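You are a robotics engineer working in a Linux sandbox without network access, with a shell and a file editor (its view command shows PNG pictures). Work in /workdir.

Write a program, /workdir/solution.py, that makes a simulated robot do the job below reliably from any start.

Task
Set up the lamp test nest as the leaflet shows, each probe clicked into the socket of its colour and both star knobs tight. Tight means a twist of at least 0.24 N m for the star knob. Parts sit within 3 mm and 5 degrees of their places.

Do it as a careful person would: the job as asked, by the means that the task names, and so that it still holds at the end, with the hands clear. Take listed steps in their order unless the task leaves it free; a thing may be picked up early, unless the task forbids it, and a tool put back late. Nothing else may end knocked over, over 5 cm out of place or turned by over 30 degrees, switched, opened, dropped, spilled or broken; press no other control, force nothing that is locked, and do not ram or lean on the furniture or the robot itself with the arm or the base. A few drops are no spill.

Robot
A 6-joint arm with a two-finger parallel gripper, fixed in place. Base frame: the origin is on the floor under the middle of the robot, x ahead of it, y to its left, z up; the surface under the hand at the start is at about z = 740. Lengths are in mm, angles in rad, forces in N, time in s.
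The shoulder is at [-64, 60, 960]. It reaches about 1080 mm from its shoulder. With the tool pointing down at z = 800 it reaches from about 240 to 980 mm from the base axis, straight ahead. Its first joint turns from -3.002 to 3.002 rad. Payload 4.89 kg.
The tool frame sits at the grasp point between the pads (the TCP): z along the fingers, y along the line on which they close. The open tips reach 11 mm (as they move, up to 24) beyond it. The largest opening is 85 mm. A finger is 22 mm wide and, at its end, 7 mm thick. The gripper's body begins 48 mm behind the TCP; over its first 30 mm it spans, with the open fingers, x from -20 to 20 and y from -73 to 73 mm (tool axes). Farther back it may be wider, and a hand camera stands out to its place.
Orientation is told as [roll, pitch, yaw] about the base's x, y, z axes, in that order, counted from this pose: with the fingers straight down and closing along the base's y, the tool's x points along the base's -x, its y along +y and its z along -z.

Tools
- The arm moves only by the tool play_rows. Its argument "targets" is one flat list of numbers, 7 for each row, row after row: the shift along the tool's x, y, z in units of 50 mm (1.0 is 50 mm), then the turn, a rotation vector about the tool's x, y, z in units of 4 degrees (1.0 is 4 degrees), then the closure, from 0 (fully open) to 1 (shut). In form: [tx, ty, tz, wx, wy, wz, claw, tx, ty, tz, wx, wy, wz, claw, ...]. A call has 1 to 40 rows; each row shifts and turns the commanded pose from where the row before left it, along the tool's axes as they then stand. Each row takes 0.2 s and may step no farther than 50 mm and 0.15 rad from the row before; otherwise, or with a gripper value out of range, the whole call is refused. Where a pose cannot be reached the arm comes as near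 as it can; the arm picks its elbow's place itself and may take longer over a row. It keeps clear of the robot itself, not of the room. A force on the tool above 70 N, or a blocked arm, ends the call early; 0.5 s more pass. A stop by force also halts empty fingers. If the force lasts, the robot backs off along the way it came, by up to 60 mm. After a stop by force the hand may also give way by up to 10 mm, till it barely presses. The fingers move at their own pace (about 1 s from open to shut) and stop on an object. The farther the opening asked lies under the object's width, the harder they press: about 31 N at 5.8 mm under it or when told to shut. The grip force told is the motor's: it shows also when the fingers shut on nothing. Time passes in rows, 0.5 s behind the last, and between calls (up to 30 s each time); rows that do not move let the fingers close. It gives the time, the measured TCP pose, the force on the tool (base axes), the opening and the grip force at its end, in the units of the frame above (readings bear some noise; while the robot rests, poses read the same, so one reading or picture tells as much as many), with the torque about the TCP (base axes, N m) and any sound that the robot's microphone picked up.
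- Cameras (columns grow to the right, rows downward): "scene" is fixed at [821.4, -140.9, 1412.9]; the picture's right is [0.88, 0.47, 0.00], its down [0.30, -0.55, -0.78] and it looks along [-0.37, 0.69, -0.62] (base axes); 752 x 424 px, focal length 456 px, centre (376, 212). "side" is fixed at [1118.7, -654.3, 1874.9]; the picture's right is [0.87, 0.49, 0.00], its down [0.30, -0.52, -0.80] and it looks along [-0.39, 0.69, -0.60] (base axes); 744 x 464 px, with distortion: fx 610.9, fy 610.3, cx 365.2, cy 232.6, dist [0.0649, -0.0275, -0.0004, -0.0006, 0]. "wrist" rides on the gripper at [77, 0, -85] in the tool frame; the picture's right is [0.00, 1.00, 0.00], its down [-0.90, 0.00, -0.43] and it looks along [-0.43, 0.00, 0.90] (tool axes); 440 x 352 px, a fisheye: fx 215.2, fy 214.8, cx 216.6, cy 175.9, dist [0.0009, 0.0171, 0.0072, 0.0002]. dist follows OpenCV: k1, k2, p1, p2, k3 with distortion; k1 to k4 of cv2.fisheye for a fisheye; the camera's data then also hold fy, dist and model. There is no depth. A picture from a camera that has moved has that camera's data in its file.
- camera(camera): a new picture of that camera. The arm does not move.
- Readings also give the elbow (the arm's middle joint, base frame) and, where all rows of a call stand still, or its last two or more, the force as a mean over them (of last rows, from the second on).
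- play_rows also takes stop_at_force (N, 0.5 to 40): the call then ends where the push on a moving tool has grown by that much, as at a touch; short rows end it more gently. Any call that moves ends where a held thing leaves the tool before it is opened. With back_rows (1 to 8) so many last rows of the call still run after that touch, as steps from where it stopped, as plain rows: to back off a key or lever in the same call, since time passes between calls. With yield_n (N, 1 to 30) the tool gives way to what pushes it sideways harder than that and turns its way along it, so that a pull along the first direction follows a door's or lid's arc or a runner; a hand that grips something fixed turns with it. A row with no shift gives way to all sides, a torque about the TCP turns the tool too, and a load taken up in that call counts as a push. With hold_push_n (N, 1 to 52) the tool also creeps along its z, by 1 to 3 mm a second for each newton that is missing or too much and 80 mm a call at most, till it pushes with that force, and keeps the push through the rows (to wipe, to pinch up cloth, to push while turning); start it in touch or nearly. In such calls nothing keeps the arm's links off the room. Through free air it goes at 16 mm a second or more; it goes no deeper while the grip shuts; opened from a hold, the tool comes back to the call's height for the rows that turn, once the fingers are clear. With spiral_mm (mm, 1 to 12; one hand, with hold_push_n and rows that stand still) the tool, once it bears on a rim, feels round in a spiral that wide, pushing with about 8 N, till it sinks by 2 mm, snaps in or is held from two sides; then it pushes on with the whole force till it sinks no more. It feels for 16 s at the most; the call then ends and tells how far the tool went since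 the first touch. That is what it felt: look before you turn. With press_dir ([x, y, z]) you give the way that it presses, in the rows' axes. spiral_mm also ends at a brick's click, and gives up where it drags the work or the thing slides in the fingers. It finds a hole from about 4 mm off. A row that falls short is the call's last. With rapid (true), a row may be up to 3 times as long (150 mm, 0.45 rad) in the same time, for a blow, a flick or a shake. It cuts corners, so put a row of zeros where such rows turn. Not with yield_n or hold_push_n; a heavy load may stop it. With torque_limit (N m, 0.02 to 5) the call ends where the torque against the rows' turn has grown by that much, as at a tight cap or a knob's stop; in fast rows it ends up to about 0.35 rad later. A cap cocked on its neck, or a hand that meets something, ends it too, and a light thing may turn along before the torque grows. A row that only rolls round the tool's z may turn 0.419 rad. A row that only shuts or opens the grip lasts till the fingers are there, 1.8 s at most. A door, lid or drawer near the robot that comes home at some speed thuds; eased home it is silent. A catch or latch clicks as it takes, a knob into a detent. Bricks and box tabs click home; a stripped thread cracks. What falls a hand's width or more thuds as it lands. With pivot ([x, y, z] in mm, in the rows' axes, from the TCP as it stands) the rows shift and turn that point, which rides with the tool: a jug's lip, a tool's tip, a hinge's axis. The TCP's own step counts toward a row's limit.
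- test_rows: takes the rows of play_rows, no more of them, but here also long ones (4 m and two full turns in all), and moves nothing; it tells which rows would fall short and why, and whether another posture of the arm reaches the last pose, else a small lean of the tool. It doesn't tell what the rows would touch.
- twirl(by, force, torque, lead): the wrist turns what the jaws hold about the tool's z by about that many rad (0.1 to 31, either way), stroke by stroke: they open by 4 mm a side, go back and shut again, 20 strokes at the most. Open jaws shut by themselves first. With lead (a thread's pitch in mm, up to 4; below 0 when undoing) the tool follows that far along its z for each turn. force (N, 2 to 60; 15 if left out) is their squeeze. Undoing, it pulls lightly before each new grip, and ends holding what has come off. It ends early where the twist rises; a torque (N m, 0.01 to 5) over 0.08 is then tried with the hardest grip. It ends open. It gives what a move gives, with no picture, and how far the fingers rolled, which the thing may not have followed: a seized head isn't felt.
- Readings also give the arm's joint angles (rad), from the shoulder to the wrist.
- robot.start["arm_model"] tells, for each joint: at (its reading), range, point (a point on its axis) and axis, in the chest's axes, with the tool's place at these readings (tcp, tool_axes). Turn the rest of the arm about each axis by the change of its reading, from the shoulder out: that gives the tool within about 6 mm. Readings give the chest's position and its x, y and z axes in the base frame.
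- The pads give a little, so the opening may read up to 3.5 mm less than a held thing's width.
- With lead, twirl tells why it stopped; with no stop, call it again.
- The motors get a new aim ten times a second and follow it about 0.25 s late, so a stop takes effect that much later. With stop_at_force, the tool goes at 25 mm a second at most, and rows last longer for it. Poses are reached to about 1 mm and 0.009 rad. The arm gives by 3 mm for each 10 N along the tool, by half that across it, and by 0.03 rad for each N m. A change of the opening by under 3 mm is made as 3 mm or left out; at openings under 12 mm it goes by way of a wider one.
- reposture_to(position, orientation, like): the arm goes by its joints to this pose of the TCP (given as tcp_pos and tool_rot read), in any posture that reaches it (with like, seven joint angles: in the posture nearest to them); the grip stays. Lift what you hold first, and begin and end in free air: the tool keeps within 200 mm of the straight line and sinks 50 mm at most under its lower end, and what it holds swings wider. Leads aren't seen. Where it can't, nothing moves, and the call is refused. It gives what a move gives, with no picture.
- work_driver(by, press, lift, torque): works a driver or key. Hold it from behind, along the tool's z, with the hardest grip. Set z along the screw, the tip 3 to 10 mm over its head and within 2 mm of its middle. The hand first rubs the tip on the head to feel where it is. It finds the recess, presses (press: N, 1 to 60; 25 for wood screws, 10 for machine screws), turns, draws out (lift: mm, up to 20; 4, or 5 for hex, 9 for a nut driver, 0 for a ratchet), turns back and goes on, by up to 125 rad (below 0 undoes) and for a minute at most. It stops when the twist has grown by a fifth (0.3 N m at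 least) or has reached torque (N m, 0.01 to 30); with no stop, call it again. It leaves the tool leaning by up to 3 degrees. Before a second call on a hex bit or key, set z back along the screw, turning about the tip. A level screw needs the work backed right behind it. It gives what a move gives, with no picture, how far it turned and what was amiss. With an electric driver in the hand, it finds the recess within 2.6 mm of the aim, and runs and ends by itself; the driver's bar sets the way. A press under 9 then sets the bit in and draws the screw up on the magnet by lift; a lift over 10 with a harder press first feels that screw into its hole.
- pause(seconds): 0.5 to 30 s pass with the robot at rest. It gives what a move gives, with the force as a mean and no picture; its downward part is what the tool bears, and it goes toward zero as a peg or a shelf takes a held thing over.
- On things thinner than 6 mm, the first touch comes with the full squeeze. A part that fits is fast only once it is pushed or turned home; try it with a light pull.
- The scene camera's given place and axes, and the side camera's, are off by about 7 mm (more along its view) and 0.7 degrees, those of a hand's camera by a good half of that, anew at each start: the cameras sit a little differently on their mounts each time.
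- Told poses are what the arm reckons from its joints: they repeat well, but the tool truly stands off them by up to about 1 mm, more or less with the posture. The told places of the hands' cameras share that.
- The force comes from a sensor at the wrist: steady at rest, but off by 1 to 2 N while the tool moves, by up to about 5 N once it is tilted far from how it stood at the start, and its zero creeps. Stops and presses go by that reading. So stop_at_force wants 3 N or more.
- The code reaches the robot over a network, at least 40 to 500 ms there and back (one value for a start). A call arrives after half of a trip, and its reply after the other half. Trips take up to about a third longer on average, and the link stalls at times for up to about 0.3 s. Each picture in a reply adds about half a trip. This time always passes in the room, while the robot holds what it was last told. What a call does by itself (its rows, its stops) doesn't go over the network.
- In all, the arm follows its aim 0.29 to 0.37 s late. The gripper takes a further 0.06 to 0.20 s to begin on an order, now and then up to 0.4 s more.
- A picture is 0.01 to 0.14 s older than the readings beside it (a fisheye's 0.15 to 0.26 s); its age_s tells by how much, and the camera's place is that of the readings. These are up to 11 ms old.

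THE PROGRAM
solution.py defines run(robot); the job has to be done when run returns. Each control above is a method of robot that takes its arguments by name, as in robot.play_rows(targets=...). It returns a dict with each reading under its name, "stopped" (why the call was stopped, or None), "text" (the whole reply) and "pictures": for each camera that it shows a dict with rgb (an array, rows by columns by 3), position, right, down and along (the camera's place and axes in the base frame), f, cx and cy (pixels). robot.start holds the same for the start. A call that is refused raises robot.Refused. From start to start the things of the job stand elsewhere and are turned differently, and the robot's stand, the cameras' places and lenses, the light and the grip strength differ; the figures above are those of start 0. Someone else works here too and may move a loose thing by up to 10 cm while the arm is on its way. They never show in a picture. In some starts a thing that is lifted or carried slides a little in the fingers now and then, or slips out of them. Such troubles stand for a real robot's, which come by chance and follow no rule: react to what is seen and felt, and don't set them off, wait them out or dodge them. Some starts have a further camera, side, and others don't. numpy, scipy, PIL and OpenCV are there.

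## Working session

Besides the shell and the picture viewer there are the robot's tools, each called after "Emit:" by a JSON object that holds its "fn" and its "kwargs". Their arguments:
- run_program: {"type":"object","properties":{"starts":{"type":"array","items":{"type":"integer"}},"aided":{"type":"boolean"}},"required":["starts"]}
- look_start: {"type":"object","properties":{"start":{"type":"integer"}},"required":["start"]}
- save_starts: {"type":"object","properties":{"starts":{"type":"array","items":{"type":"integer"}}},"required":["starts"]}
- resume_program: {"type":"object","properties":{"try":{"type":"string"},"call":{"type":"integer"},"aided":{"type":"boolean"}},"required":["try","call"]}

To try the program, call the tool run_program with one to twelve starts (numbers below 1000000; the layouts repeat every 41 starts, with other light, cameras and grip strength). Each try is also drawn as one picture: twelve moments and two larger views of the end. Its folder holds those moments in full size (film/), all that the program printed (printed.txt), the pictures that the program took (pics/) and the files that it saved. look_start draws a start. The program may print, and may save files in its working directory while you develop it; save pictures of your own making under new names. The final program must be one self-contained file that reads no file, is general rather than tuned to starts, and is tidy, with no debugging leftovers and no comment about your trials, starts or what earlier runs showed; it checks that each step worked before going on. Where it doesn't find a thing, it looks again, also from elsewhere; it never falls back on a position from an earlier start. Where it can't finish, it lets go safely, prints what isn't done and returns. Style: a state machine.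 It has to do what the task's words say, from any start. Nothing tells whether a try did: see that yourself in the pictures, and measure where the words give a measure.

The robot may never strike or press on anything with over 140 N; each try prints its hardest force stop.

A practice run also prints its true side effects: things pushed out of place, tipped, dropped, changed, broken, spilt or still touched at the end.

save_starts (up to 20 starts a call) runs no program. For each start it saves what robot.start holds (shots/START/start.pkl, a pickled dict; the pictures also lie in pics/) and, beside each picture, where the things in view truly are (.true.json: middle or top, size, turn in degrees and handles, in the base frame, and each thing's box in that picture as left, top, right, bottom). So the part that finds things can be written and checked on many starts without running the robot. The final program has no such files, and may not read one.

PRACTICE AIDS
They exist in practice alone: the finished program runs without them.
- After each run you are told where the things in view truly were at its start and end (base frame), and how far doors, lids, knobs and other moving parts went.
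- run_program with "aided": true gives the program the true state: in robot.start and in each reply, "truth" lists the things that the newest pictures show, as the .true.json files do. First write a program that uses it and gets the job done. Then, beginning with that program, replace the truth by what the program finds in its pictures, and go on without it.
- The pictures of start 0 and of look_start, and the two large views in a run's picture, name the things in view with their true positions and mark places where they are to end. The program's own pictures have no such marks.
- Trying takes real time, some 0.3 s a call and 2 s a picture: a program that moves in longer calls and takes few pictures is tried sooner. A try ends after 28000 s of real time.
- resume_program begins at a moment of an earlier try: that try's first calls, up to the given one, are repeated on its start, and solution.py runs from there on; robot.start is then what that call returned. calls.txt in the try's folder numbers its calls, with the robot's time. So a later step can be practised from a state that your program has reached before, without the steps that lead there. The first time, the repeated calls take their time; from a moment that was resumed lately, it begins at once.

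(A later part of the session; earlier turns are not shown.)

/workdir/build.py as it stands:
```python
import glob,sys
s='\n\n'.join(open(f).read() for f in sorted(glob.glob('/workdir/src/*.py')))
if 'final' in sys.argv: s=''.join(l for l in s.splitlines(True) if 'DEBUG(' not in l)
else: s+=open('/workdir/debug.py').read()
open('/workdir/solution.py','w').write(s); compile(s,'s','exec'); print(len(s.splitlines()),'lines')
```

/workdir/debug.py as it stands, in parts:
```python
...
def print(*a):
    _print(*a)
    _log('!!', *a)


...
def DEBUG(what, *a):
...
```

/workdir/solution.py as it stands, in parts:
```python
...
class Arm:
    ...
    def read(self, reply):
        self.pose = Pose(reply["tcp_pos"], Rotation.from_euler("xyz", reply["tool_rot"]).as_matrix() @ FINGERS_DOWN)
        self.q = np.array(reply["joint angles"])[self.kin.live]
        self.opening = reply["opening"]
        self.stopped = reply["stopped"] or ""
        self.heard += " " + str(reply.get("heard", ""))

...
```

```bash
cd /workdir && sed -n 940,1380p solution.py
```

```text
            doubt += 0.5 * min(1 - area / max(most, 1), 2)
            doubt += 1.5 * max(0.85 - max(window.framed(thing) for window in self.windows), 0)
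            rated.append((share * min(1.0, visible / 0.12) - doubt, thing))
        return max(rated, key=first, default=(0.0, None))

    def verdict(self, seats, known):
        """The best account, as (sureness, thing): as it was known, in a seat, at rest or leaning on something."""
        def fitted(doubt, thing, spread, reach):
            thing = fit(thing, self.views, self.others, spread, reach)
            return doubt + np.clip(-0.06 * (self.gap(thing) + 1.5), 0, 0.15), thing

        guesses = self.guesses()
        if known:
            guesses.append((0.02 + 0.08 * (abs(known.pose.R[2, 2] - self.kind.rests[0].R[2, 2]) > 0.1), known))
        accounts = [(0.0, fit(Thing(self.kind, pose), self.views, self.others, SEATED, 6)) for pose in seats]
        accounts += [fitted(doubt, guess, RESTING, 5) for doubt, guess in guesses]
        if not self.near or self.kind in RACKS or len(self.views) < 2:
            return self.rated(accounts)
        leaning = [fitted(doubt + 0.04, guess, LEANING, 6) for doubt, guess in guesses if self.gap(guess) < 5]
        accounts += [(doubt, thing) for doubt, thing in leaning if self.propped(thing)]
        best, dice = self.rated(accounts), np.random.default_rng(0)
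        if best[0] > SURE:
            return best
        likely = sorted(((self.support(thing), thing) for _, thing in guesses + leaning), key=first, reverse=True)
        for area, thing in likely[:3]:
            if area > 0.06 * len(self.views) * self.kind.radius ** 2:
                accounts.append(fitted(0.12, self.tumbled(thing, dice), SETTLED, 3))
        return self.rated(accounts)


# ---------------------------------------------------------------- the bench

OUTLINE_SAG = 0.8
DOUBTFUL = 0.52
LIKELY = 0.42
FARTHEST_MOVE = 130.0


class Bench:
    """What is known of the things on the bench."""

    def __init__(self):
        self.level = BENCH_HEIGHT
        self.plate = self.leaflet = None
        self.steps = leaflet_steps(COLOURS)
        self.loose, self.seated = [], {}
        self.chart = self.room = self.mat = None
        self.likely = LIKELY

    def things(self, *but):
        known = [self.plate, self.leaflet, *self.loose, *self.seated.values()]
        return [thing for thing in known if thing and thing not in but]

    def seats(self):
        return [seat for step in self.steps for seat in step]

    def home(self, seat):
        return self.plate.pose @ seat.pose

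    def stands_in(self, part, seat):
        """Whether a loose part has found its way into the seat."""
        off = self.home(seat).inv() @ part.pose
        square = off.R[2, 2] > 0.98 and (part.kind.turned or off.R[0, 0] > 0.98)
        return part.kind is seat.kind and square and math.hypot(*off.p[:2]) < 3

    def sits_right(self, seat, views, limit):
        """Whether the views show the seat's part square in its place, within so many millimetres."""
        plate = fit(self.plate, views, self.things(self.plate), ARM_ERROR, 3)
        home, others = plate.pose @ seat.pose, [plate, *self.things(self.seated[seat], self.plate)]
        seen = fit(Thing(seat.kind, home), views, others, SEATED, 6)
        off = home.inv() @ seen.pose
        near = np.linalg.norm(off.p + OUTLINE_SAG * Z) < limit and np.linalg.norm(rotvec_of(off.R)) < 0.08
        return near and agreement(seen, views, others)[0] > 0.4

    def map_room(self, views):
        """Charts where the mat lies, and how far each place is from anything unknown."""
        self.chart = Chart(self.plate.pose, (-800, 800), (-600, 600), 5.0)
        (mat,), weight = self.chart.shares(views, self.level, ["mat"], self.things())
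        unknown = cv2.morphologyEx(((mat < 0.2) & (weight > 1e-3)).astype(np.uint8), cv2.MORPH_OPEN, np.ones((8, 8)))
        self.room = cv2.distanceTransform(1 - unknown, cv2.DIST_L2, 5) * self.chart.cell
        self.mat = (mat > 0.8) & (weight > 1e-2)

    def avoid(self, place):
        """Takes the mat round a place for occupied."""
        self.mat &= np.linalg.norm((self.chart.points - place)[:, :2], axis=1).reshape(self.mat.shape) > 80

    def best_views(self, views, place, others):
        """The views that show a place best, the best first."""
        def merit(view):
            ring = place + np.array([heading(a) for a in range(6)]) * 10
            pixels = view.project(ring)
            shown = sample(view.field, pixels[None])[0] > 0.9
            if shown.any():
                depth = cast(view.pose.p, view.rays(pixels[shown]), [*view.hand, *others]).depth
                shown[shown] = depth > np.linalg.norm(place - view.pose.p) - 25
            return shown.mean() ** 2 * view.scale(place) * -unit(place - view.pose.p)[2]

        ranked = sorted(((merit(view), view) for view in views), key=first, reverse=True)
        return [view for worth, view in ranked[:4] if worth > max(0.1, 0.3 * ranked[0][0])]

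    def recognise(self, kind, place, views, known=None):
        """The best account of a thing near a place, as (sureness, thing); None if no view shows the place."""
        others = self.things(known)
        views = self.best_views(views, place, others)
        seats = [self.home(seat).shifted(Z * np.mean(seat.caught)) for seat in self.seats()
                 if seat.kind is kind and seat not in self.seated and span(self.home(seat).p, place) < 25]
        return Scrutiny(kind, place, views, others, self.level).verdict(seats, known) if views else None

    def spots(self, kind, views, centre, radius):
        """Places where a view shows a patch of the kind's main paints that no known thing accounts for."""
        size, found = np.ptp(kind.solids[0].corners, axis=0).max(), []
        paints = sorted({look[0].paint.replace("grey", "black") for look in kind.looks.values()})
        twins = [thing for thing in self.things() if thing.kind is kind]
        for view, paint in itertools.product(views, paints):
            known = view.silhouette(self.things(), 2, None if paint == "white" else [paint, "grey"])
            known |= view.silhouette([*view.hand, self.leaflet, *twins], 3)
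            mask = (view.shows(paint) * ~known).astype(np.uint8)
            if paint in ("black", "white"):
                mask = cv2.morphologyEx(mask, cv2.MORPH_OPEN, np.ones((7, 7)))
            _, _, boxes, middles = cv2.connectedComponentsWithStats(mask)
            for (left, top, width, height, area), middle in zip(boxes[1:], middles[1:]):
                if area < 10:
                    continue
                place = view.on_level(middle, self.level + min(size, 30) * 0.6)[0]
                around = view.shows("mat")[max(top - 12, 0):top + height + 12, max(left - 12, 0):left + width + 12]
                on_bench = around.mean() > 0.15 or self.plate.distance(place[None], 20) < 20
                steep = -unit(place - view.pose.p)[2]
                plausible = 0.1 * size ** 2 < area / view.scale(place) ** 2 < 4 * size ** 2 + 12000 * (paint == "black")
                if plausible and on_bench and steep > 0.55 and span(place, centre) < radius:
                    found.append((view.scale(place) * steep, place))
        places = []
        for _, place in sorted(found, key=first, reverse=True):
            if all(span(place, other) > 0.9 * kind.radius for other in places):
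                places.append(place)
        return places

    def update(self, views, centre, radius):
        """Measures anew the loose things within a radius of the centre, forgets those gone and adds those come."""
        for kind in LOOSE_KINDS:
            fresh = [thing for thing in self.seated.values() if thing.kind is kind]
            for thing in [thing for thing in self.loose if thing.kind is kind and span(thing.pose.p, centre) < radius]:
                result = self.recognise(kind, thing.pose.p, views, thing)
                if result and result[0] > self.likely - 0.08:
                    thing.pose = result[1].pose
                    fresh.append(thing)
                elif result:
                    self.loose.remove(thing)
            while len(fresh) < kind.count:
                thing = self.discover(kind, views, centre, radius, fresh)
                if not thing:
                    break
                stale = [other for other in self.loose if other.kind is kind and other not in fresh
                         and span(other.pose.p, thing.pose.p) < FARTHEST_MOVE]
                if stale and sum(other.kind is kind for other in self.things()) >= kind.count:
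                    self.loose.remove(min(stale, key=lambda other: span(other.pose.p, thing.pose.p)))
                self.loose.append(thing)
                fresh.append(thing)

    def discover(self, kind, views, centre, radius, twins):
        """The surest thing of a kind, other than its twins, that the views show within a radius of the centre."""
        results = [self.recognise(kind, place, views) for place in self.spots(kind, views, centre, radius)]
        sure = [(share, thing) for share, thing in filter(None, results)
                if share > self.likely and all(span(thing.pose.p, twin.pose.p) > 0.7 * kind.radius for twin in twins)]
        return max(sure, key=first)[1] if sure else None


# ---------------------------------------------------------------- planning

CRUISE = 130.0
ABOVE_ALL = 310.0
ROOMY = 4.0
DRAG = 30.0
GAZE = np.array([-0.26, 0.0, 0.966])

# pose: the tool's; part: the part's; opening: the fingers' on the way to or from the part.
Grasp = collections.namedtuple("Grasp", "cost pose part opening grip")


@functools.lru_cache(maxsize=None)
def hand_skin(opening):
    """Points on the fingers' ends, and on the rest of the hand."""
    solids = fingers(opening).solids
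    return (np.vstack([solid.skin(3.5) for solid in solids[:4]]),
            np.vstack([solid.skin(8) for solid in solids[4:]] + wrist_skin()))


@functools.lru_cache(maxsize=None)
def wrist_skin():
    return [solid.skin(13) for solid in WRIST]


@functools.lru_cache(maxsize=None)
def pad_corners(width):
    return np.vstack([solid.corners for opening in (width, width + 9) for solid in fingers(round(opening)).solids[:2]])


def lowest_pad(pose, width):
    """How low the pads come while they close on that width."""
    return pose(pad_corners(width))[:, 2].min()


def lets_go(pose, width, level, most_lean):
    """Whether a hand in that pose can set a part down: leaning little, with level fingers that stay over the level."""
    return lean_of(pose.R) < most_lean and abs(pose.R[2, 1]) < 0.3 and lowest_pad(pose, width) > level - 3


def approaches(thing, grip):
    """Tool axes that could take the thing by that grip, each with its cost."""
    axis = thing.pose.R[:, 2]
    if not thing.kind.turned or grip.across[2]:
        lines = [(0, thing.pose.R @ grip.across)]
    elif abs(axis[2]) > 0.9:
        lines = [(0, unit(np.cross(axis, heading(yaw)))) for yaw in np.radians(np.arange(0, 180, 15))]
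    else:
        lines = [(abs(roll) / 10, spin(axis * math.radians(roll)) @ unit(np.cross(axis, Z)))
                 for roll in (0, -7, 7, -15, 15)]
    for cost, closing in lines:
        if abs(closing[2]) < 0.6:
            for lean in (0, -12, 12, -24, 24, -35, 35, -45, 45, -55, 55):
                along = spin(closing * math.radians(lean)) @ unit(closing * closing[2] - Z)
                for y in (closing, -closing):
                    yield cost + abs(lean) / 50, np.array([np.cross(y, along), y, along]).T


def facing(thing, R):
    """The thing's pose; a turned part's is rolled about its axis till its y lies along the tool's y or x."""
    if not thing.kind.turned:
        return thing.pose
    axis = thing.pose.R[:, 2]
    side = R[:, 1] if abs(R[:, 1] @ axis) < 0.7 else R[:, 0]
    x = unit(np.cross(side, axis))
    return Pose(thing.pose.p, np.array([x, np.cross(axis, x), axis]).T)


class Planner:
    """Chooses grasps, places and ways that the arm reaches and that touch nothing else."""

    def __init__(self, kin, bench):
        self.kin, self.bench = kin, bench
        self.failed = []

    def shunned(self, pose):
        """The extra cost of a pose of the hand that is like some that have failed."""
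        return 1.5 * sum(np.linalg.norm(pose.p - old.p) < 14 and abs(old.R[:, 1] @ pose.R[:, 1]) > 0.9
                         and old.R[:, 2] @ pose.R[:, 2] > 0.95 for old in self.failed)

    def clearance(self, pose, opening, things, load=None):
        """The room round the hand and its load, told up to ROOMY; all but the fingers' ends count as stouter."""
        bench, least = self.bench, ROOMY
        tips, rest = (pose(points) for points in hand_skin(round(opening)))
        if tips[:, 2].min() < bench.level + 0.2:
            return -ROOMY
        for points, stout in [(tips, 0), (rest, 4)] + ([(pose(load), 2)] if load is not None else []):
            low, high = points.min(0), points.max(0)
            for thing in things:
                extra = stout + 5 * (thing is bench.leaflet)
                if np.linalg.norm(thing.pose.p - thing.pose.p.clip(low, high)) < thing.kind.radius + least + extra:
                    least = thing.distance(points, least + extra) - extra
            if bench.room is not None and low[2] < bench.level + 90:
                least = min(least, bench.room[bench.chart.cells(points[points[:, 2] < bench.level + 90])].min() - 5)
        return min(least, rest[:, 2].min() - bench.level - 3)

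    def posture(self, pose, q=None):
        """Joint angles for the pose, if the arm's links are then clear of the bench and the leaflet."""
        q = self.kin.solve(pose, q)
        if q is None:
            return None
        links, leaflet = self.kin.links(q), self.bench.leaflet
        clear = links[:, 2].min() > self.bench.level + 120 and (not leaflet or leaflet.distance(links, 71) > 70)
        return q if clear else None

    def overhead(self, pose):
        height = self.bench.level + (CRUISE if self.bench.leaflet else ABOVE_ALL)
        return pose.at_height(max(pose.p[2], height))

    def reaches(self, pose):
        q = self.posture(pose)
        return q is not None and self.posture(self.overhead(pose), q) is not None

    def route(self, start, q, goal, opening, load=None):
        """Stations from start to goal: straight up, across by a free way, straight down."""
        up, over = self.overhead(start), self.overhead(goal)
        hub = self.bench.plate.pose([0, -170, 0]) if self.bench.plate else self.kin.tool.p

        def toward_hub(pose, share):
            return pose.shifted((hub - pose.p) * [share, share, 0])

        def high(pose):
            return toward_hub(pose, 0.5).at_height(self.bench.level + ABOVE_ALL + 40)

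        for vias in ([], [toward_hub(up, 0.5)], [toward_hub(over, 0.5)], [toward_hub(up, 0.5), toward_hub(over, 0.5)],
                     [toward_hub(up, 1), toward_hub(over, 1)], [high(up), high(over)]):
            if self.passes([up, *vias, over], q, opening, load):
                return [up, *vias, over, goal]
        raise Setback("no free way was found")

    def passes(self, stations, q, opening, load):
        for a, b in zip(stations, stations[1:]):
            for pose in self.kin.between(a, b, 30, 0.2):
                q = self.posture(pose, q)
                if q is None or self.clearance(pose, opening, self.bench.things(), load) < 0:
                    return False
        return True

    def gaze(self, mount, target, distance, yaw, lean):
        R = hand(yaw, math.radians(lean))
        return Pose(target - R @ (mount.p + GAZE * distance), R)

    def sees_from(self, pose, mount, target):
        """Whether the hand can stand there and has a free line of sight to the target."""
        eye, things = pose(mount.p), self.bench.things()
        in_sight = cast(eye, unit(target - eye)[None], things).depth[0] > np.linalg.norm(target - eye) - 70
        return in_sight and self.reaches(pose) and self.clearance(pose, FULL_OPENING, things) >= ROOMY

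    def vantage(self, mount, target, distance, yaw, sideways=(0,)):
        """Poses side by side that look steeply down on the target, turned as little as may be from the yaw."""
        options = [(abs(turn) / 90 + abs(lean + 10) / 12, turn, lean)
                   for turn in range(-150, 181, 30) for lean in (-10, -25, 5, 20, 35)]
        for _, turn, lean in sorted(options):
            middle = self.gaze(mount, target, distance, yaw + math.radians(turn), lean)
            poses = [middle.shifted(middle.R[:, 1] * side) for side in sideways]
            if all(self.sees_from(pose, mount, target) for pose in poses):
                return poses
        return []

    def grasps(self, thing):
        """Every grasp that would hold the thing, whatever stands round it, the best first."""
        found = []
        floor = max(self.bench.level, thing.pose(thing.kind.corners)[:, 2].min() - 0.5)
        lying = thing.kind.turned and abs(thing.pose.R[2, 2]) <= 0.9
        shifts, backs = (range(-15, 16, 3), (0, 2.5)) if lying else ((0,), (0, 2.5, 6))
        for grip in GRIPS[thing.kind]:
            tip = tip_reach(grip.width)
            for cost, R in approaches(thing, grip):
                part = facing(thing, R)
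                centre, contacts = part(grip.centre), part(grip.contacts)
                sideways = unit(np.cross(R[:, 1], Z)) if grip.across[2] else part.R[:, 2]
                for shift in shifts:
                    deep = Pose(centre + sideways * shift - R[:, 2] * (tip - grip.bite), R)
                    lift = max(0, floor + 1.2 - lowest_pad(deep, grip.width))
                    for back in backs:
                        pose = deep.shifted(Z * lift - R[:, 2] * back)
                        x, _, z = pose.local(contacts).T
                        held = (np.abs(x) < 10) & (z < tip - 2) & (z > tip - 37)
                        if held.sum() >= 5:
                            off_centre = np.linalg.norm(contacts[held].mean(0) - centre)
                            weak = 6 / held.sum() + off_centre / 10 + back / 5 + abs(shift) / 30
                            found.append(Grasp(grip.cost + cost + weak + self.shunned(pose), pose, part, None, grip))
        return sorted(found, key=first)

    def with_room(self, grasp, kind, others, least):
        """The grasp with the opening that leaves most room, dearer if that is little; None if it can't be made."""
        x, y, z = grasp.pose.local(grasp.part(kind.skin)).T
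        between_pads = (np.abs(x) < 12) & (z < tip_reach(grasp.grip.width) + 1) & (z > -12)
        if (np.abs(y[between_pads]) > grasp.grip.width / 2 + 2.5).any():
            return None
        room = self.clearance(grasp.pose, grasp.grip.width, others)
        if room < least or not self.reaches(grasp.pose):
            return None
        options = []
        for gap in (7, 4.5, 2.5):
            opening, things = grasp.grip.width + 2 * gap, [*others, Thing(kind, grasp.part)]
            rooms = [self.clearance(grasp.pose.shifted(Z * up), opening, things) for up in (0, 14)]
            options.append((min(room, *rooms), gap))
            if options[-1][0] >= room:
                break
        room, gap = max(options)
        cost = grasp.cost + 3 * (1 - room / ROOMY) ** 2
        return grasp._replace(cost=cost, opening=grasp.grip.width + 2 * gap) if room >= least else None

    def best_put(self, grasp, kind, places, most_lean, others):
        """The best of some (cost, place) for the part that the grasp holds."""
        tool, best = grasp.part.inv() @ grasp.pose, None
        puts = []
        for cost, place in places:
            pose = place @ tool
            if lets_go(pose, grasp.grip.width, self.bench.level, most_lean):
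                lift = Z * max(self.bench.level + 0.8 - lowest_pad(pose, grasp.grip.width), 0)
                roll = abs(self.kin.split(pose)[1] - self.kin.ahead(pose))
                cost += (lean_of(pose.R) / 40) ** 2 + (roll / 4) ** 2 + self.shunned(pose)
                puts.append(Grasp(cost, pose.shifted(lift), place.shifted(lift), None, grasp.grip))
        for put in sorted(puts, key=first):
            if best and put.cost > best.cost - 0.2:
                break
            put = self.with_room(put, kind, others, 0.3)
            if put and (not best or put.cost < best.cost):
                best = put
        return best

    def best_pair(self, thing, put_for, fits, least):
        """The cheapest grasp of the thing that fits and that put_for finds a put for, as (grasp, put)."""
        others, best, lowest, puts = self.bench.things(thing), None, math.inf, {}
        for grasp in filter(fits, self.grasps(thing)):
            if grasp.cost > lowest - 0.2 or len(puts) > (12 if best else 30):
                break
            tool = grasp.part.inv() @ grasp.pose
            hold = tuple(np.round(np.r_[tool.p, 30 * tool.R.ravel()]).astype(int))
            grasp = puts.get(hold, True) and self.with_room(grasp, thing.kind, others, least)
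            if grasp and grasp.cost < lowest:
                put = puts[hold] = puts.get(hold) or put_for(grasp)
                if put and grasp.cost + put.cost / 2 < lowest:
                    best, lowest = (grasp, put), grasp.cost + put.cost / 2
        return best

    def to_seat(self, thing, seat, least):
        """A grasp and a put that take the thing straight to its seat."""
        home, others = self.bench.home(seat), self.bench.things(thing)
        rolls = np.radians(np.arange(0, 360, 15)) if thing.kind.turned else [0]
        places = [(0, home @ Pose(np.zeros(3), spin(Z * roll))) for roll in rolls]

        def fits(grasp):
            return grasp.grip.seats and lean_of(grasp.part.R.T @ grasp.pose.R) < seat.lean

        def put_for(grasp):
            return self.best_put(grasp, thing.kind, places, seat.lean + 1, others)

        return self.best_pair(thing, put_for, fits, least)

    def free_spots(self, but):
        """Places on the mat that are well within reach and far from everything, the best first."""
        bench = self.bench
        spots = bench.plate.pose([[u, v, 0] for u in range(-360, 361, 40) for v in range(-380, 200, 40)])
        spots[:, 2] = bench.level
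        cells, rated = bench.chart.cells(spots), []
        for spot, room, mat in zip(spots, bench.room[cells], bench.mat[cells]):
            room = min(room, *(thing.distance(spot[None] + 8 * Z, 110) for thing in bench.things(but)))
            if mat and room > 55:
                awkward = abs(span(spot, self.kin.foot) - 560) / 100 + span(spot, bench.plate.pose.p) / 500
                rated.append(((110 - room) / 20 + awkward, spot))
        return [spot for _, spot in sorted(rated, key=first)]

    def put_aside(self, grasp, kind, rest, spots, others):
        """A put that lays the grasp's part on a free spot, so turned that it is easy to take up again."""
        places = []
        for order, spot in enumerate(spots):
            for yaw in np.radians(np.arange(0, 360, 30)):
                for roll in ((0, math.pi) if kind.turned else (0,)):
                    R = spin(Z * yaw) @ rest.R @ spin(Z * roll)
                    outward = heading(bearing(spot - self.kin.foot) - 0.6)
                    awkward = np.linalg.norm(R[:2, 2]) * (1 - R[:, 2] @ outward)
                    places.append((0.3 * order + awkward, Pose(spot + rest.p, R)))
```

```bash
cd /workdir && sed -n 1380,1856p solution.py
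```

```text
                    places.append((0.3 * order + awkward, Pose(spot + rest.p, R)))
        return self.best_put(grasp, kind, places, 57, others)

    def aside(self, thing, least):
        """A grasp and a put that take the thing to a free spot, as near to upright as one move allows."""
        kind, others, spots = thing.kind, self.bench.things(thing), self.free_spots(thing)[:3]
        for rest in resting_order(kind):
            def fits(grasp):
                tool = grasp.part.inv() @ grasp.pose
                return any(lets_go(rest @ Pose(np.zeros(3), spin(Z * roll)) @ tool, grasp.grip.width, 0, 56)
                           for roll in {0, math.pi * kind.turned})

            pair = self.best_pair(thing, lambda grasp: self.put_aside(grasp, kind, rest, spots, others), fits, least)
            if pair:
                return pair
        return None

    def drag(self, thing, attempt):
        """The ends of a stroke of the shut fingertips over the thing's top that rolls or tips it toward more room."""
        bench, skin = self.bench, thing.pose(thing.kind.skin)
        others = hindrances = bench.things(thing)
        if skin[:, 2].min() > bench.level + PLATE_THICK - 3:
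            fittings = Thing(Kind("fittings", bench.plate.kind.solids[2:]), bench.plate.pose)
            hindrances = [fittings, *bench.things(thing, bench.plate)]
        ways = []
        for way in (heading(angle) * DRAG for angle in np.radians(np.arange(0, 360, 20))):
            gaps = [min(other.distance(skin + way * t, DRAG) for other in hindrances) for t in (0, 0.2, 0.5, 1)]
            if min(gaps) > -3.5:
                ways.append((sum(gaps) - abs(way @ thing.pose.R[:, 2]), way))
        ways = sorted(ways, key=first, reverse=True)[2 * attempt % max(len(ways), 1):]
        top = skin[skin[:, 2] > skin[:, 2].max() - 1].mean(0)
        for (_, way), lean, yaw in itertools.product(ways[:4], (0, 25, 45), range(0, 360, 30)):
            R = hand(math.radians(yaw) + self.kin.ahead(thing.pose), math.radians(lean))
            tips = pad_corners(0) @ R.T
            start = Pose(top - tips[tips[:, 2] < tips[:, 2].min() + 0.5].mean(0), R)
            stroke = [start.shifted(way * t) for t in (0, 0.5, 1)]
            if all(self.clearance(pose, 0, others) > 1.5 and self.reaches(pose) for pose in stroke):
                return stroke[0], stroke[-1]
        return None


def resting_order(kind):
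    """The poses in which a part may be laid aside, the best first. A probe or a post is laid, as it could topple."""
    if kind is JAW:
        return [*kind.rests[:2], kind.rest(tipped(112)), *kind.rests[2:]]
    if kind is POST:
        return [kind.rests[1], kind.rests[0], kind.rests[2]]
    return kind.rests if kind is KNOB else kind.rests[:1]


# ---------------------------------------------------------------- the job

OVERVIEWS = [(-300, -110), (-290, 120), (0, 110), (290, 110), (310, -110), (0, -130)]
CLOSER_VIEWS = [(u, v * side) for side, u in zip((1, -1, 1, -1, 1), range(-440, 441, 220)) for v in (-230, -40, 150)]
PLATE_VIEWS = [(230, 0, 0), (210, 0, 20), (230, -90, 0), (240, 0, -22), (230, 90, 0), (250, 90, -20)]
BEFORE_PICK = (3, 3, 0.2, 0.003, 0.003, 0.08)
HELD_SIDE_ON = (0.3, 0.4, 2.5, 0.01, 0.05, 0.02)
HELD_END_ON = (1.5, 0.4, 0.2, 0.01, 0.02, 0.02)
STRADDLE = 8.0
PROBE_PUSHES = (14, 18, 22, 26, 30, 35, 41, 47, 52)
KNOB_TORQUE = 0.36
KNOB_LEAD = 1.25
MOST_TRIES = 16
MOST_ASIDES = 4
MOST_SEARCHES = 4
MOST_SETBACKS = 60


def squared(hold, grip):
    """The part's pose in the tool's frame once the pads have centred it and turned it square."""
    across = hold.R @ grip.across
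    R = spin(swing(across, Y * np.sign(across[1]))) @ hold.R
    return Pose(hold(grip.centre) * [1, 0, 1] - R @ grip.centre, R)


class Job:
    """The state machine: each state does one step, checks it and returns the next state."""

    def __init__(self, robot):
        self.robot, self.arm, self.bench = robot, Arm(robot), Bench()
        self.planner = Planner(self.arm.kin, self.bench)
        self.mount = self.arm.pose.inv() @ View(robot.start["pictures"]["wrist"]).pose
        self.checked = set()
        self.tries, self.asides = collections.Counter(), collections.Counter()
        self.searches = self.setbacks = 0
        self.seat = self.part = self.grasp = self.put = self.hold = self.onward = None

    def run(self):
        state = self.find_plate
        while state:
            try:
                state = state()
            except Exception as trouble:
                print(f"Setback in {state.__name__}: {trouble}")
                self.setbacks += 1
                state = None if state == self.finish else self.recover if self.setbacks < MOST_SETBACKS else self.finish
        undone = [seat for seat in self.bench.seats() if seat not in self.checked]
        for seat in undone:
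            status = "Put in but not checked" if seat in self.bench.seated else "Not done"
            print(f"{status}: the {seat.kind.name} at {seat.pose.p[0]:+.0f} mm along the plate")
        if not undone:
            print("The nest is set up.")

    # -- moving and looking

    def look(self):
        reply = self.robot.camera(camera="wrist")
        return View(reply["pictures"]["wrist"], self.arm.pose, self.arm.opening, self.mount)

    def go(self, goal):
        load = self.hold(self.part.kind.skin) if self.hold else None
        self.arm.move(*self.planner.route(self.arm.aim, self.arm.q, goal, self.arm.opening, load))

    def rise(self):
        self.arm.move(self.planner.overhead(self.arm.aim))

    def yaw(self):
        return self.arm.kin.split(self.arm.aim)[1]

    def plate_yaw(self):
        return bearing(self.bench.plate.pose.R[:, 1])

    def look_at(self, target, distance, yaw, sideways=(0,)):
        views = []
        for pose in self.planner.vantage(self.mount, target, distance, yaw, sideways):
            if views:
                self.arm.move(pose)
            else:
                self.go(pose)
            views.append(self.look())
        return views

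    def look_over(self, places, distance, turn):
        targets = self.bench.plate.pose([[u, v, -PLATE_THICK] for u, v in places])
        return [view for target in targets for view in self.look_at(target, distance, self.plate_yaw() + turn)]

    # -- the part in the hand

    def gripping(self):
        return max(self.grasp.grip.width - 4, 2) < self.arm.opening < self.grasp.grip.width + 3

    def sight_hold(self):
        """Measures how the part sits in the fingers now; gives the plate's pose as seen from here."""
        arm, bench = self.arm, self.bench
        if not self.gripping():
            raise Setback(f"the {self.part.kind.name} has left the fingers")
        views, held = [self.look()], Thing(self.part.kind, arm.pose @ self.hold)
        end_on = held.kind.turned and abs(unit(held.pose.p - views[0].pose.p)[2]) > 0.93
        held = fit(held, views, bench.things(), HELD_END_ON if end_on else HELD_SIDE_ON, 5, level_axes(arm.pose.R))
        self.hold = arm.pose.inv() @ held.pose
        return fit(bench.plate, views, [held, *bench.things(bench.plate)], ARM_ERROR, 3).pose

    def short_of_home(self):
        short = self.bench.home(self.seat).local(self.arm.pose(self.hold.p))[2]
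        return short

    def let_go(self):
        self.part.pose = self.arm.pose @ self.hold
        self.bench.loose.append(self.part)
        self.hold = None
        self.arm.set_opening(self.put.opening)
        self.arm.move(self.arm.aim.shifted(Z * 20), stride=7)
        self.rise()

    # -- states: getting to know the bench

    def find_plate(self):
        """Finds the plate in the fixed cameras' pictures, else by looking round with the wrist's."""
        self.arm.set_opening(FULL_OPENING)
        self.rise()
        fixed = [View(picture) for name, picture in self.robot.start["pictures"].items() if name != "wrist"]
        pose = None if self.setbacks else spot_plate(fixed, self.bench.level)
        for yaw in np.radians([45, 15, 75, -15, -45]):
            if pose is None:
                target = self.arm.kin.foot * [1, 1, 0] + heading(yaw) * 650 + Z * self.bench.level
                pose = spot_plate(self.look_at(target, 450, yaw), self.bench.level)
        if pose is None:
            raise Setback("the plate was not found")
        self.bench.plate = Thing(plate_kind(COLOURS), pose)
        return self.survey

    def survey(self):
        """Measures the plate, the wrist camera's mount, the leaflet and the loose things."""
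        bench = self.bench
        overviews = self.look_over(OVERVIEWS, 410, 0.4 * self.setbacks)
        bench.leaflet = spot_leaflet(overviews, bench.plate, bench.level)
        if not bench.leaflet:
            raise Setback("the leaflet was not found")
        views = []
        for distance, turn, lean in PLATE_VIEWS:
            yaw = self.plate_yaw() + math.radians(turn)
            pose = self.planner.gaze(self.mount, bench.plate.pose.p, distance, yaw, lean)
            if self.planner.sees_from(pose, self.mount, bench.plate.pose.p):
                self.go(pose)
                views.append(self.look())
        plate, mount = calibrate(views + overviews, bench.plate, self.mount)
        colours = socket_colours(views, plate.pose)
        plate = Thing(plate_kind(colours), plate.pose)
        if agreement(plate, views, [])[0] < 0.7:
            raise Setback("the plate's outline does not fit")
        self.mount, bench.steps = mount, leaflet_steps(colours)
        bench.plate, bench.level = plate, plate.pose.p[2] - PLATE_THICK
        bench.leaflet = spot_leaflet(overviews, plate, bench.level) or bench.leaflet
        bench.update(views + overviews, plate.pose.p, 750)
        bench.map_room(views + overviews)
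        return self.choose

    def search(self):
        """Looks the bench over again for a missing part, each time from other places and content with less."""
        self.searches += 1
        if self.searches > MOST_SEARCHES:
            print(f"No {self.seat.kind.name} was found.")
            return self.finish
        if self.searches == 1:
            views = self.look_over(OVERVIEWS, 330, 0.0)
        else:
            views = self.look_over(CLOSER_VIEWS, 240, (0.9, -0.9, 0.0)[self.searches % 3])
        self.bench.likely = min(self.bench.likely, LIKELY - 0.04 * (self.searches - 1))
        self.bench.update(views, self.bench.plate.pose.p, 750)
        return self.choose

    # -- states: one part after the other

    def choose(self):
        """The next seat of the leaflet's present step and a part for it; what lies on the plate goes first."""
        bench = self.bench
        step = next((step for step in bench.steps if not self.checked.issuperset(step)), None)
        if step is None:
            return self.finish
        empty = [seat for seat in step if seat not in bench.seated]
        if not empty:
            return self.check

        def rank(pair):
            seat, part = pair
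            on_plate = bench.plate.distance(part.pose.p[None] * [1, 1, 0] + Z * (bench.level + 8), 1) < 0
            way = span(part.pose.p, bench.home(seat).p)
            return (self.tries[part], not on_plate, not bench.stands_in(part, seat), self.tries[seat] // 2,
                    empty.index(seat) + way / 400)

        pairs = [(seat, part) for seat in empty for part in bench.loose if part.kind is seat.kind]
        if not pairs:
            self.seat = empty[0]
            return self.search
        self.seat, self.part = min(pairs, key=rank)
        self.searches = 0
        return self.inspect

    def inspect(self):
        """Measures the part and its neighbours from close by, from a second side if it shows poorly."""
        if self.tries[self.seat] > MOST_TRIES:
            return self.finish
        bench, part, centre = self.bench, self.part, self.part.pose.p
        views = self.look_at(centre, 190, self.yaw() + 0.8 * self.tries[self.seat], (-45, 45))
        if not views:
            raise Setback(f"the {part.kind.name} can't be looked at")
        account = bench.recognise(part.kind, centre, views, part)
        if not account or 0.1 < account[0] < DOUBTFUL:
            views += self.look_at(centre, 190, self.yaw() + 1.4, (-45, 45))
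        bench.update(views, centre, 150)
        if part not in bench.loose or span(part.pose.p, centre) > 30:
            print(f"The {part.kind.name} is not where it was.")
            self.tries[self.seat] += 0.5
            return self.choose
        return self.plan

    def plan(self):
        """Takes the part straight to its seat; one that lies cramped or askew is first laid on a free spot."""
        part, tries = self.part, self.tries[self.seat]
        if part.kind in PROBES.values() and self.bench.stands_in(part, self.seat) and tries % 3 < 2:
            return self.push_in
        rests = part.kind.rests[:1] if part.kind is KNOB else part.kind.rests
        askew = min(abs(rest.R[2, 2] - part.pose.R[2, 2]) for rest in rests) > 0.06
        for least in (0.8, -1.5):
            direct = self.planner.to_seat(part, self.seat, least)
            cost = direct[0].cost + 3 * askew if direct else math.inf
            aside = self.planner.aside(part, least) if cost > 3.2 else None
            if aside and (not direct or aside[0].cost < cost - 1 and self.asides[part] < MOST_ASIDES):
                (self.grasp, self.put), self.onward = aside, self.lay_aside
                return self.pick
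            if direct:
                (self.grasp, self.put), self.onward = direct, self.bring
                return self.pick
        print(f"There is no room to grip the {part.kind.name}.")
        self.tries.update([part, self.seat])
        return self.dislodge if self.tries[part] > 1 else self.choose

    def dislodge(self):
        """Rolls or tips a part that can't be gripped, with the shut fingertips resting lightly on it."""
        arm, stroke = self.arm, self.planner.drag(self.part, self.tries[self.part] - 2)
        if not stroke:
            return self.choose
        start, end = stroke
        arm.set_opening(0)
        self.go(start.shifted(Z * 15))
        if arm.feel(start.shifted(-Z * 4), 3, 2):
            arm.press(-Z, 4)
            arm.feel(arm.aim.shifted(end.p - start.p - Z), 10)
        arm.move(arm.aim.shifted(Z * 20), stride=7)
        arm.set_opening(FULL_OPENING / 2)
        self.rise()
        return self.inspect

    def pick(self):
        """Sees from just above that the part is still there, and grips it."""
        arm, bench, part, grasp = self.arm, self.bench, self.part, self.grasp
        arm.set_opening(grasp.opening)
        self.go(grasp.pose.shifted(Z * max(bench.level + 58 - lowest_pad(grasp.pose, grasp.grip.width), 35)))
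        views, others = [self.look()], bench.things(part)
        seen = fit(Thing(part.kind, grasp.part), views, others, BEFORE_PICK, 5)
        if agreement(seen, views, others)[0] < 0.28 or span(seen.pose.p, grasp.part.p) > 5:
            raise Setback(f"the {part.kind.name} is no longer where it was")
        goal = seen.pose @ grasp.part.inv() @ grasp.pose
        arm.move(goal.at_height(arm.aim.p[2]))
        if arm.feel(goal, 5):
            if arm.pose.p[2] - goal.p[2] > 3:
                self.planner.failed.append(goal)
                raise Setback("the fingers met something on their way down")
            arm.follow([arm.aim.shifted(Z)])
        arm.set_opening(0)
        if not self.gripping():
            self.planner.failed.append(goal)
            raise Setback(f"the fingers closed to {arm.opening} mm, not on the {part.kind.name}")
        self.hold = squared(arm.pose.inv() @ seen.pose, grasp.grip)
        bench.loose.remove(part)
        if self.onward == self.bring and part.kind not in PROBES.values() and bench.stands_in(part, self.seat) \
                and self.tries[self.seat] % 3 < 2:
            return self.drive_home
        return self.onward

    def lay_aside(self):
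        """Sets the part down on a free spot, to be taken up better."""
        goal = self.put.part @ self.hold.inv()
        self.go(goal.shifted(Z * 60))
        if self.arm.feel(goal.shifted(Z * 9), 5) and self.gripping():
            self.bench.avoid(self.put.part.p)
            raise Setback("something lies on the free spot")
        if not self.gripping():
            raise Setback(f"the {self.part.kind.name} has left the fingers")
        self.arm.feel(goal.shifted(-Z * 3), 4, 3)
        self.let_go()
        self.asides[self.part] += 1
        self.tries[self.seat] += 0.5
        return self.inspect

    def bring(self):
        """Holds the part over its seat, sets it right by sight and lowers it in."""
        arm, seat = self.arm, self.seat
        self.go((self.put.part @ self.hold.inv()).shifted(Z * (seat.lead_in + 10)))
        low, high = seat.caught
        for spiral in (3, 5):
            plate = self.sight_hold()
            goal = plate @ self.bench.plate.pose.inv() @ self.put.part @ self.hold.inv()
            arm.heard = ""
            arm.move(goal.shifted(Z * (seat.lead_in + 7)))
            arm.feel(goal.shifted(-Z * 2), 5, 2)
            self.sight_hold()
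            if self.short_of_home() > high:
                arm.press(-Z, 10, spiral_mm=spiral)
                self.sight_hold()
            if high < self.short_of_home() < seat.lead_in - 2.5:
                arm.press(-Z, 10, 2.0, yield_n=1)
                self.sight_hold()
            if low <= self.short_of_home() <= high or arm.clicked():
                return self.drive_home
            print(f"The {seat.kind.name} has not found its seat.")
            arm.move(arm.aim.shifted(Z * (seat.lead_in + 10 - self.short_of_home())), stride=7)
        self.planner.failed.append(self.put.pose)
        raise Setback(f"the {seat.kind.name} won't go in")

    def drive_home(self):
        """Presses the part down in its seat and lets go of it."""
        arm, kind = self.arm, self.seat.kind
        if kind is KNOB:
            return self.tighten
        arm.press(-Z, 12)
        for force in (24, 36):
            if kind in (POST, JAW) and self.short_of_home() > 1.5:
                arm.press(-Z, force, yield_n=2)
        arm.press(-Z, 3, 0.6)
        self.let_go()
        return self.note_seated if kind in (POST, JAW) or arm.clicked() else self.push_in

    def push_in(self):
        """Presses a probe straight down on its shoulders till it clicks, a fingertip on each side of its tip."""
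        arm, home = self.arm, self.bench.home(self.seat)
        goal = Pose(home([0, 0, 15 + tip_reach(STRADDLE)]), hand(self.plate_yaw()))
        arm.set_opening(STRADDLE)
        self.go(goal.shifted(Z * 20))
        arm.heard = ""
        if not arm.feel(goal.shifted(-Z * 4), 4, 2):
            raise Setback(f"the {self.part.kind.name} does not stand in its socket")
        for force in PROBE_PUSHES:
            if not arm.clicked():
                arm.press(-Z, force, yield_n=1)
        arm.press(-Z, 3, 0.6)
        short = arm.pose.p[2] - goal.p[2]
        arm.set_opening(STRADDLE + 8)
        arm.move(arm.aim.shifted(Z * 20), stride=7)
        self.rise()
        if not arm.clicked() and short > 1.5:
            raise Setback(f"the {self.part.kind.name} does not click")
        return self.note_seated

    def tighten(self):
        """Screws the star knob down till the twist is well over what counts as tight."""
        tight = any(self.arm.twirl(25.0, KNOB_TORQUE, KNOB_LEAD) for _ in range(3))
        self.put = self.put._replace(opening=max(self.arm.opening, self.grasp.grip.width + 5))
        self.let_go()
        if not tight:
            raise Setback("the star knob does not tighten")
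        return self.note_seated

    def note_seated(self):
        self.part.pose = self.bench.home(self.seat)
        self.bench.loose.remove(self.part)
        self.bench.seated[self.seat] = self.part
        self.bench.likely = LIKELY
        return self.choose

    def check(self):
        """Measures the parts put in so far, from up to three sides; one that is not right counts as loose again."""
        bench = self.bench
        clamped = any(seat.kind is KNOB for seat in bench.seated)
        doubtful, views = [seat for seat in bench.seated if not (seat.kind is JAW and clamped)], []
        for turn in (0.0, 0.9, -0.9):
            if doubtful:
                views += self.look_at(bench.plate.pose.p, 200, self.plate_yaw() + turn, (-80, 0, 80))
                doubtful = [seat for seat in doubtful
                            if not views or not bench.sits_right(seat, views, 4 if seat in self.checked else 2.6)]
        if not views:
            raise Setback("the plate can't be looked at")
        for seat in doubtful:
            print(f"The {seat.kind.name} does not sit right.")
            self.tries[seat] += 1
            bench.loose.append(bench.seated.pop(seat))
        self.checked = set(bench.seated)
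        return self.choose

    # -- states: trouble and the end

    def recover(self):
        """Lays aside what is still held, else frees the hand and looks for what was lost."""
        if not self.bench.chart:
            return self.find_plate if self.setbacks < 4 else self.finish
        self.tries[self.seat] += 1
        if self.hold:
            self.arm.follow([self.arm.aim] * 4)
        if self.hold and self.gripping():
            self.rise()
            kind, spots, others = self.part.kind, self.planner.free_spots(None)[:3], self.bench.things()
            held = self.grasp._replace(pose=self.arm.pose, part=self.arm.pose @ self.hold)
            puts = (self.planner.put_aside(held, kind, rest, spots, others) for rest in resting_order(kind))
            self.put = next(filter(None, puts), None)
            return self.lay_aside if self.put and self.tries[self.seat] < MOST_TRIES + 3 else self.finish
        lost, self.hold = self.hold, None
        if self.arm.closure == 1:
            self.arm.set_opening(max(self.grasp.opening, self.arm.opening + 5))
        self.rise()
        if lost:
            below = self.arm.pose.at_height(self.bench.level).p
            self.bench.update(self.look_at(below, 260, self.yaw(), (-60, 60)), below, 260)
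        return self.choose

    def finish(self):
        """Sets down anything still held, and takes the hand clear."""
        if self.hold and self.gripping():
            self.arm.feel(self.arm.aim.at_height(self.bench.level + 10), 4)
            self.arm.set_opening(self.grasp.opening)
        self.hold = None
        self.rise()
        self.arm.move(self.arm.aim.shifted(Z * 60))
        return None


def run(robot):
    Job(robot).run()
```

```bash
cd /workdir && export OMP_NUM_THREADS=1 OPENBLAS_NUM_THREADS=1 && grep -n -A4 "def short_of_home" src/60_job.py && python3 - <<'E'
import re
p='src/60_job.py'; s=open(p).read()
s2=re.sub(r'        short = (self\.bench\.home\(self\.seat\)\.local\(self\.arm\.pose\(self\.hold\.p\)\)\[2\])\n(?:.*DEBUG.*\n)?        return short\n', r'        return \1\n', s)
assert s2!=s; open(p,'w').write(s2)
import glob
for p in glob.glob('src/*.py'):
    s=open(p).read()
    if 'trial' in s:
        s=s.replace('trial','moved'); open(p,'w').write(s); print(p)
E
python3 build.py final && wc -l solution.py && grep -n -A3 "def short_of_home" solution.py && sed -n 918,934p solution.py && awk 'length>120' solution.py | wc -l && python3 -c "import solution" && md5sum solution.py && cp solution.py old/solution_final1.py
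```

```text
107:    def short_of_home(self):
108-        short = self.bench.home(self.seat).local(self.arm.pose(self.hold.p))[2]
109-        DEBUG("short", short)
110-        return short
111-
src/45_bench.py
1855 lines
1855 solution.py
1532:    def short_of_home(self):
1533-        return self.bench.home(self.seat).local(self.arm.pose(self.hold.p))[2]
1534-
1535-    def let_go(self):

    def tumbled(self, thing, dice):
        """The thing nudged at random, in ever smaller steps, to where it shows best and just touches something."""
        middle = Pose(self.kind.solids[0].corners.mean(0))
        spread = np.r_[[0.3 * self.kind.radius] * 3, [0.45] * 3]
        weight = 0.008 * len(self.views) * self.kind.radius ** 2

        def merit(moved):
            return self.support(moved) - weight * max(abs(min(self.gap(moved), self.height(moved))) - 1, 0)

        best = merit(thing)
        for size in np.geomspace(1, 0.08, 350):
            moved = Thing(self.kind, (thing.pose @ middle).nudged(dice.normal(size=6) * spread * size) @ middle.inv())
            best, thing = max((best, thing), (merit(moved), moved), key=first)
        return thing

    def rated(self, accounts):
0
10a3b6b7500a8337f4b4dc831e829fe9  solution.py
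```

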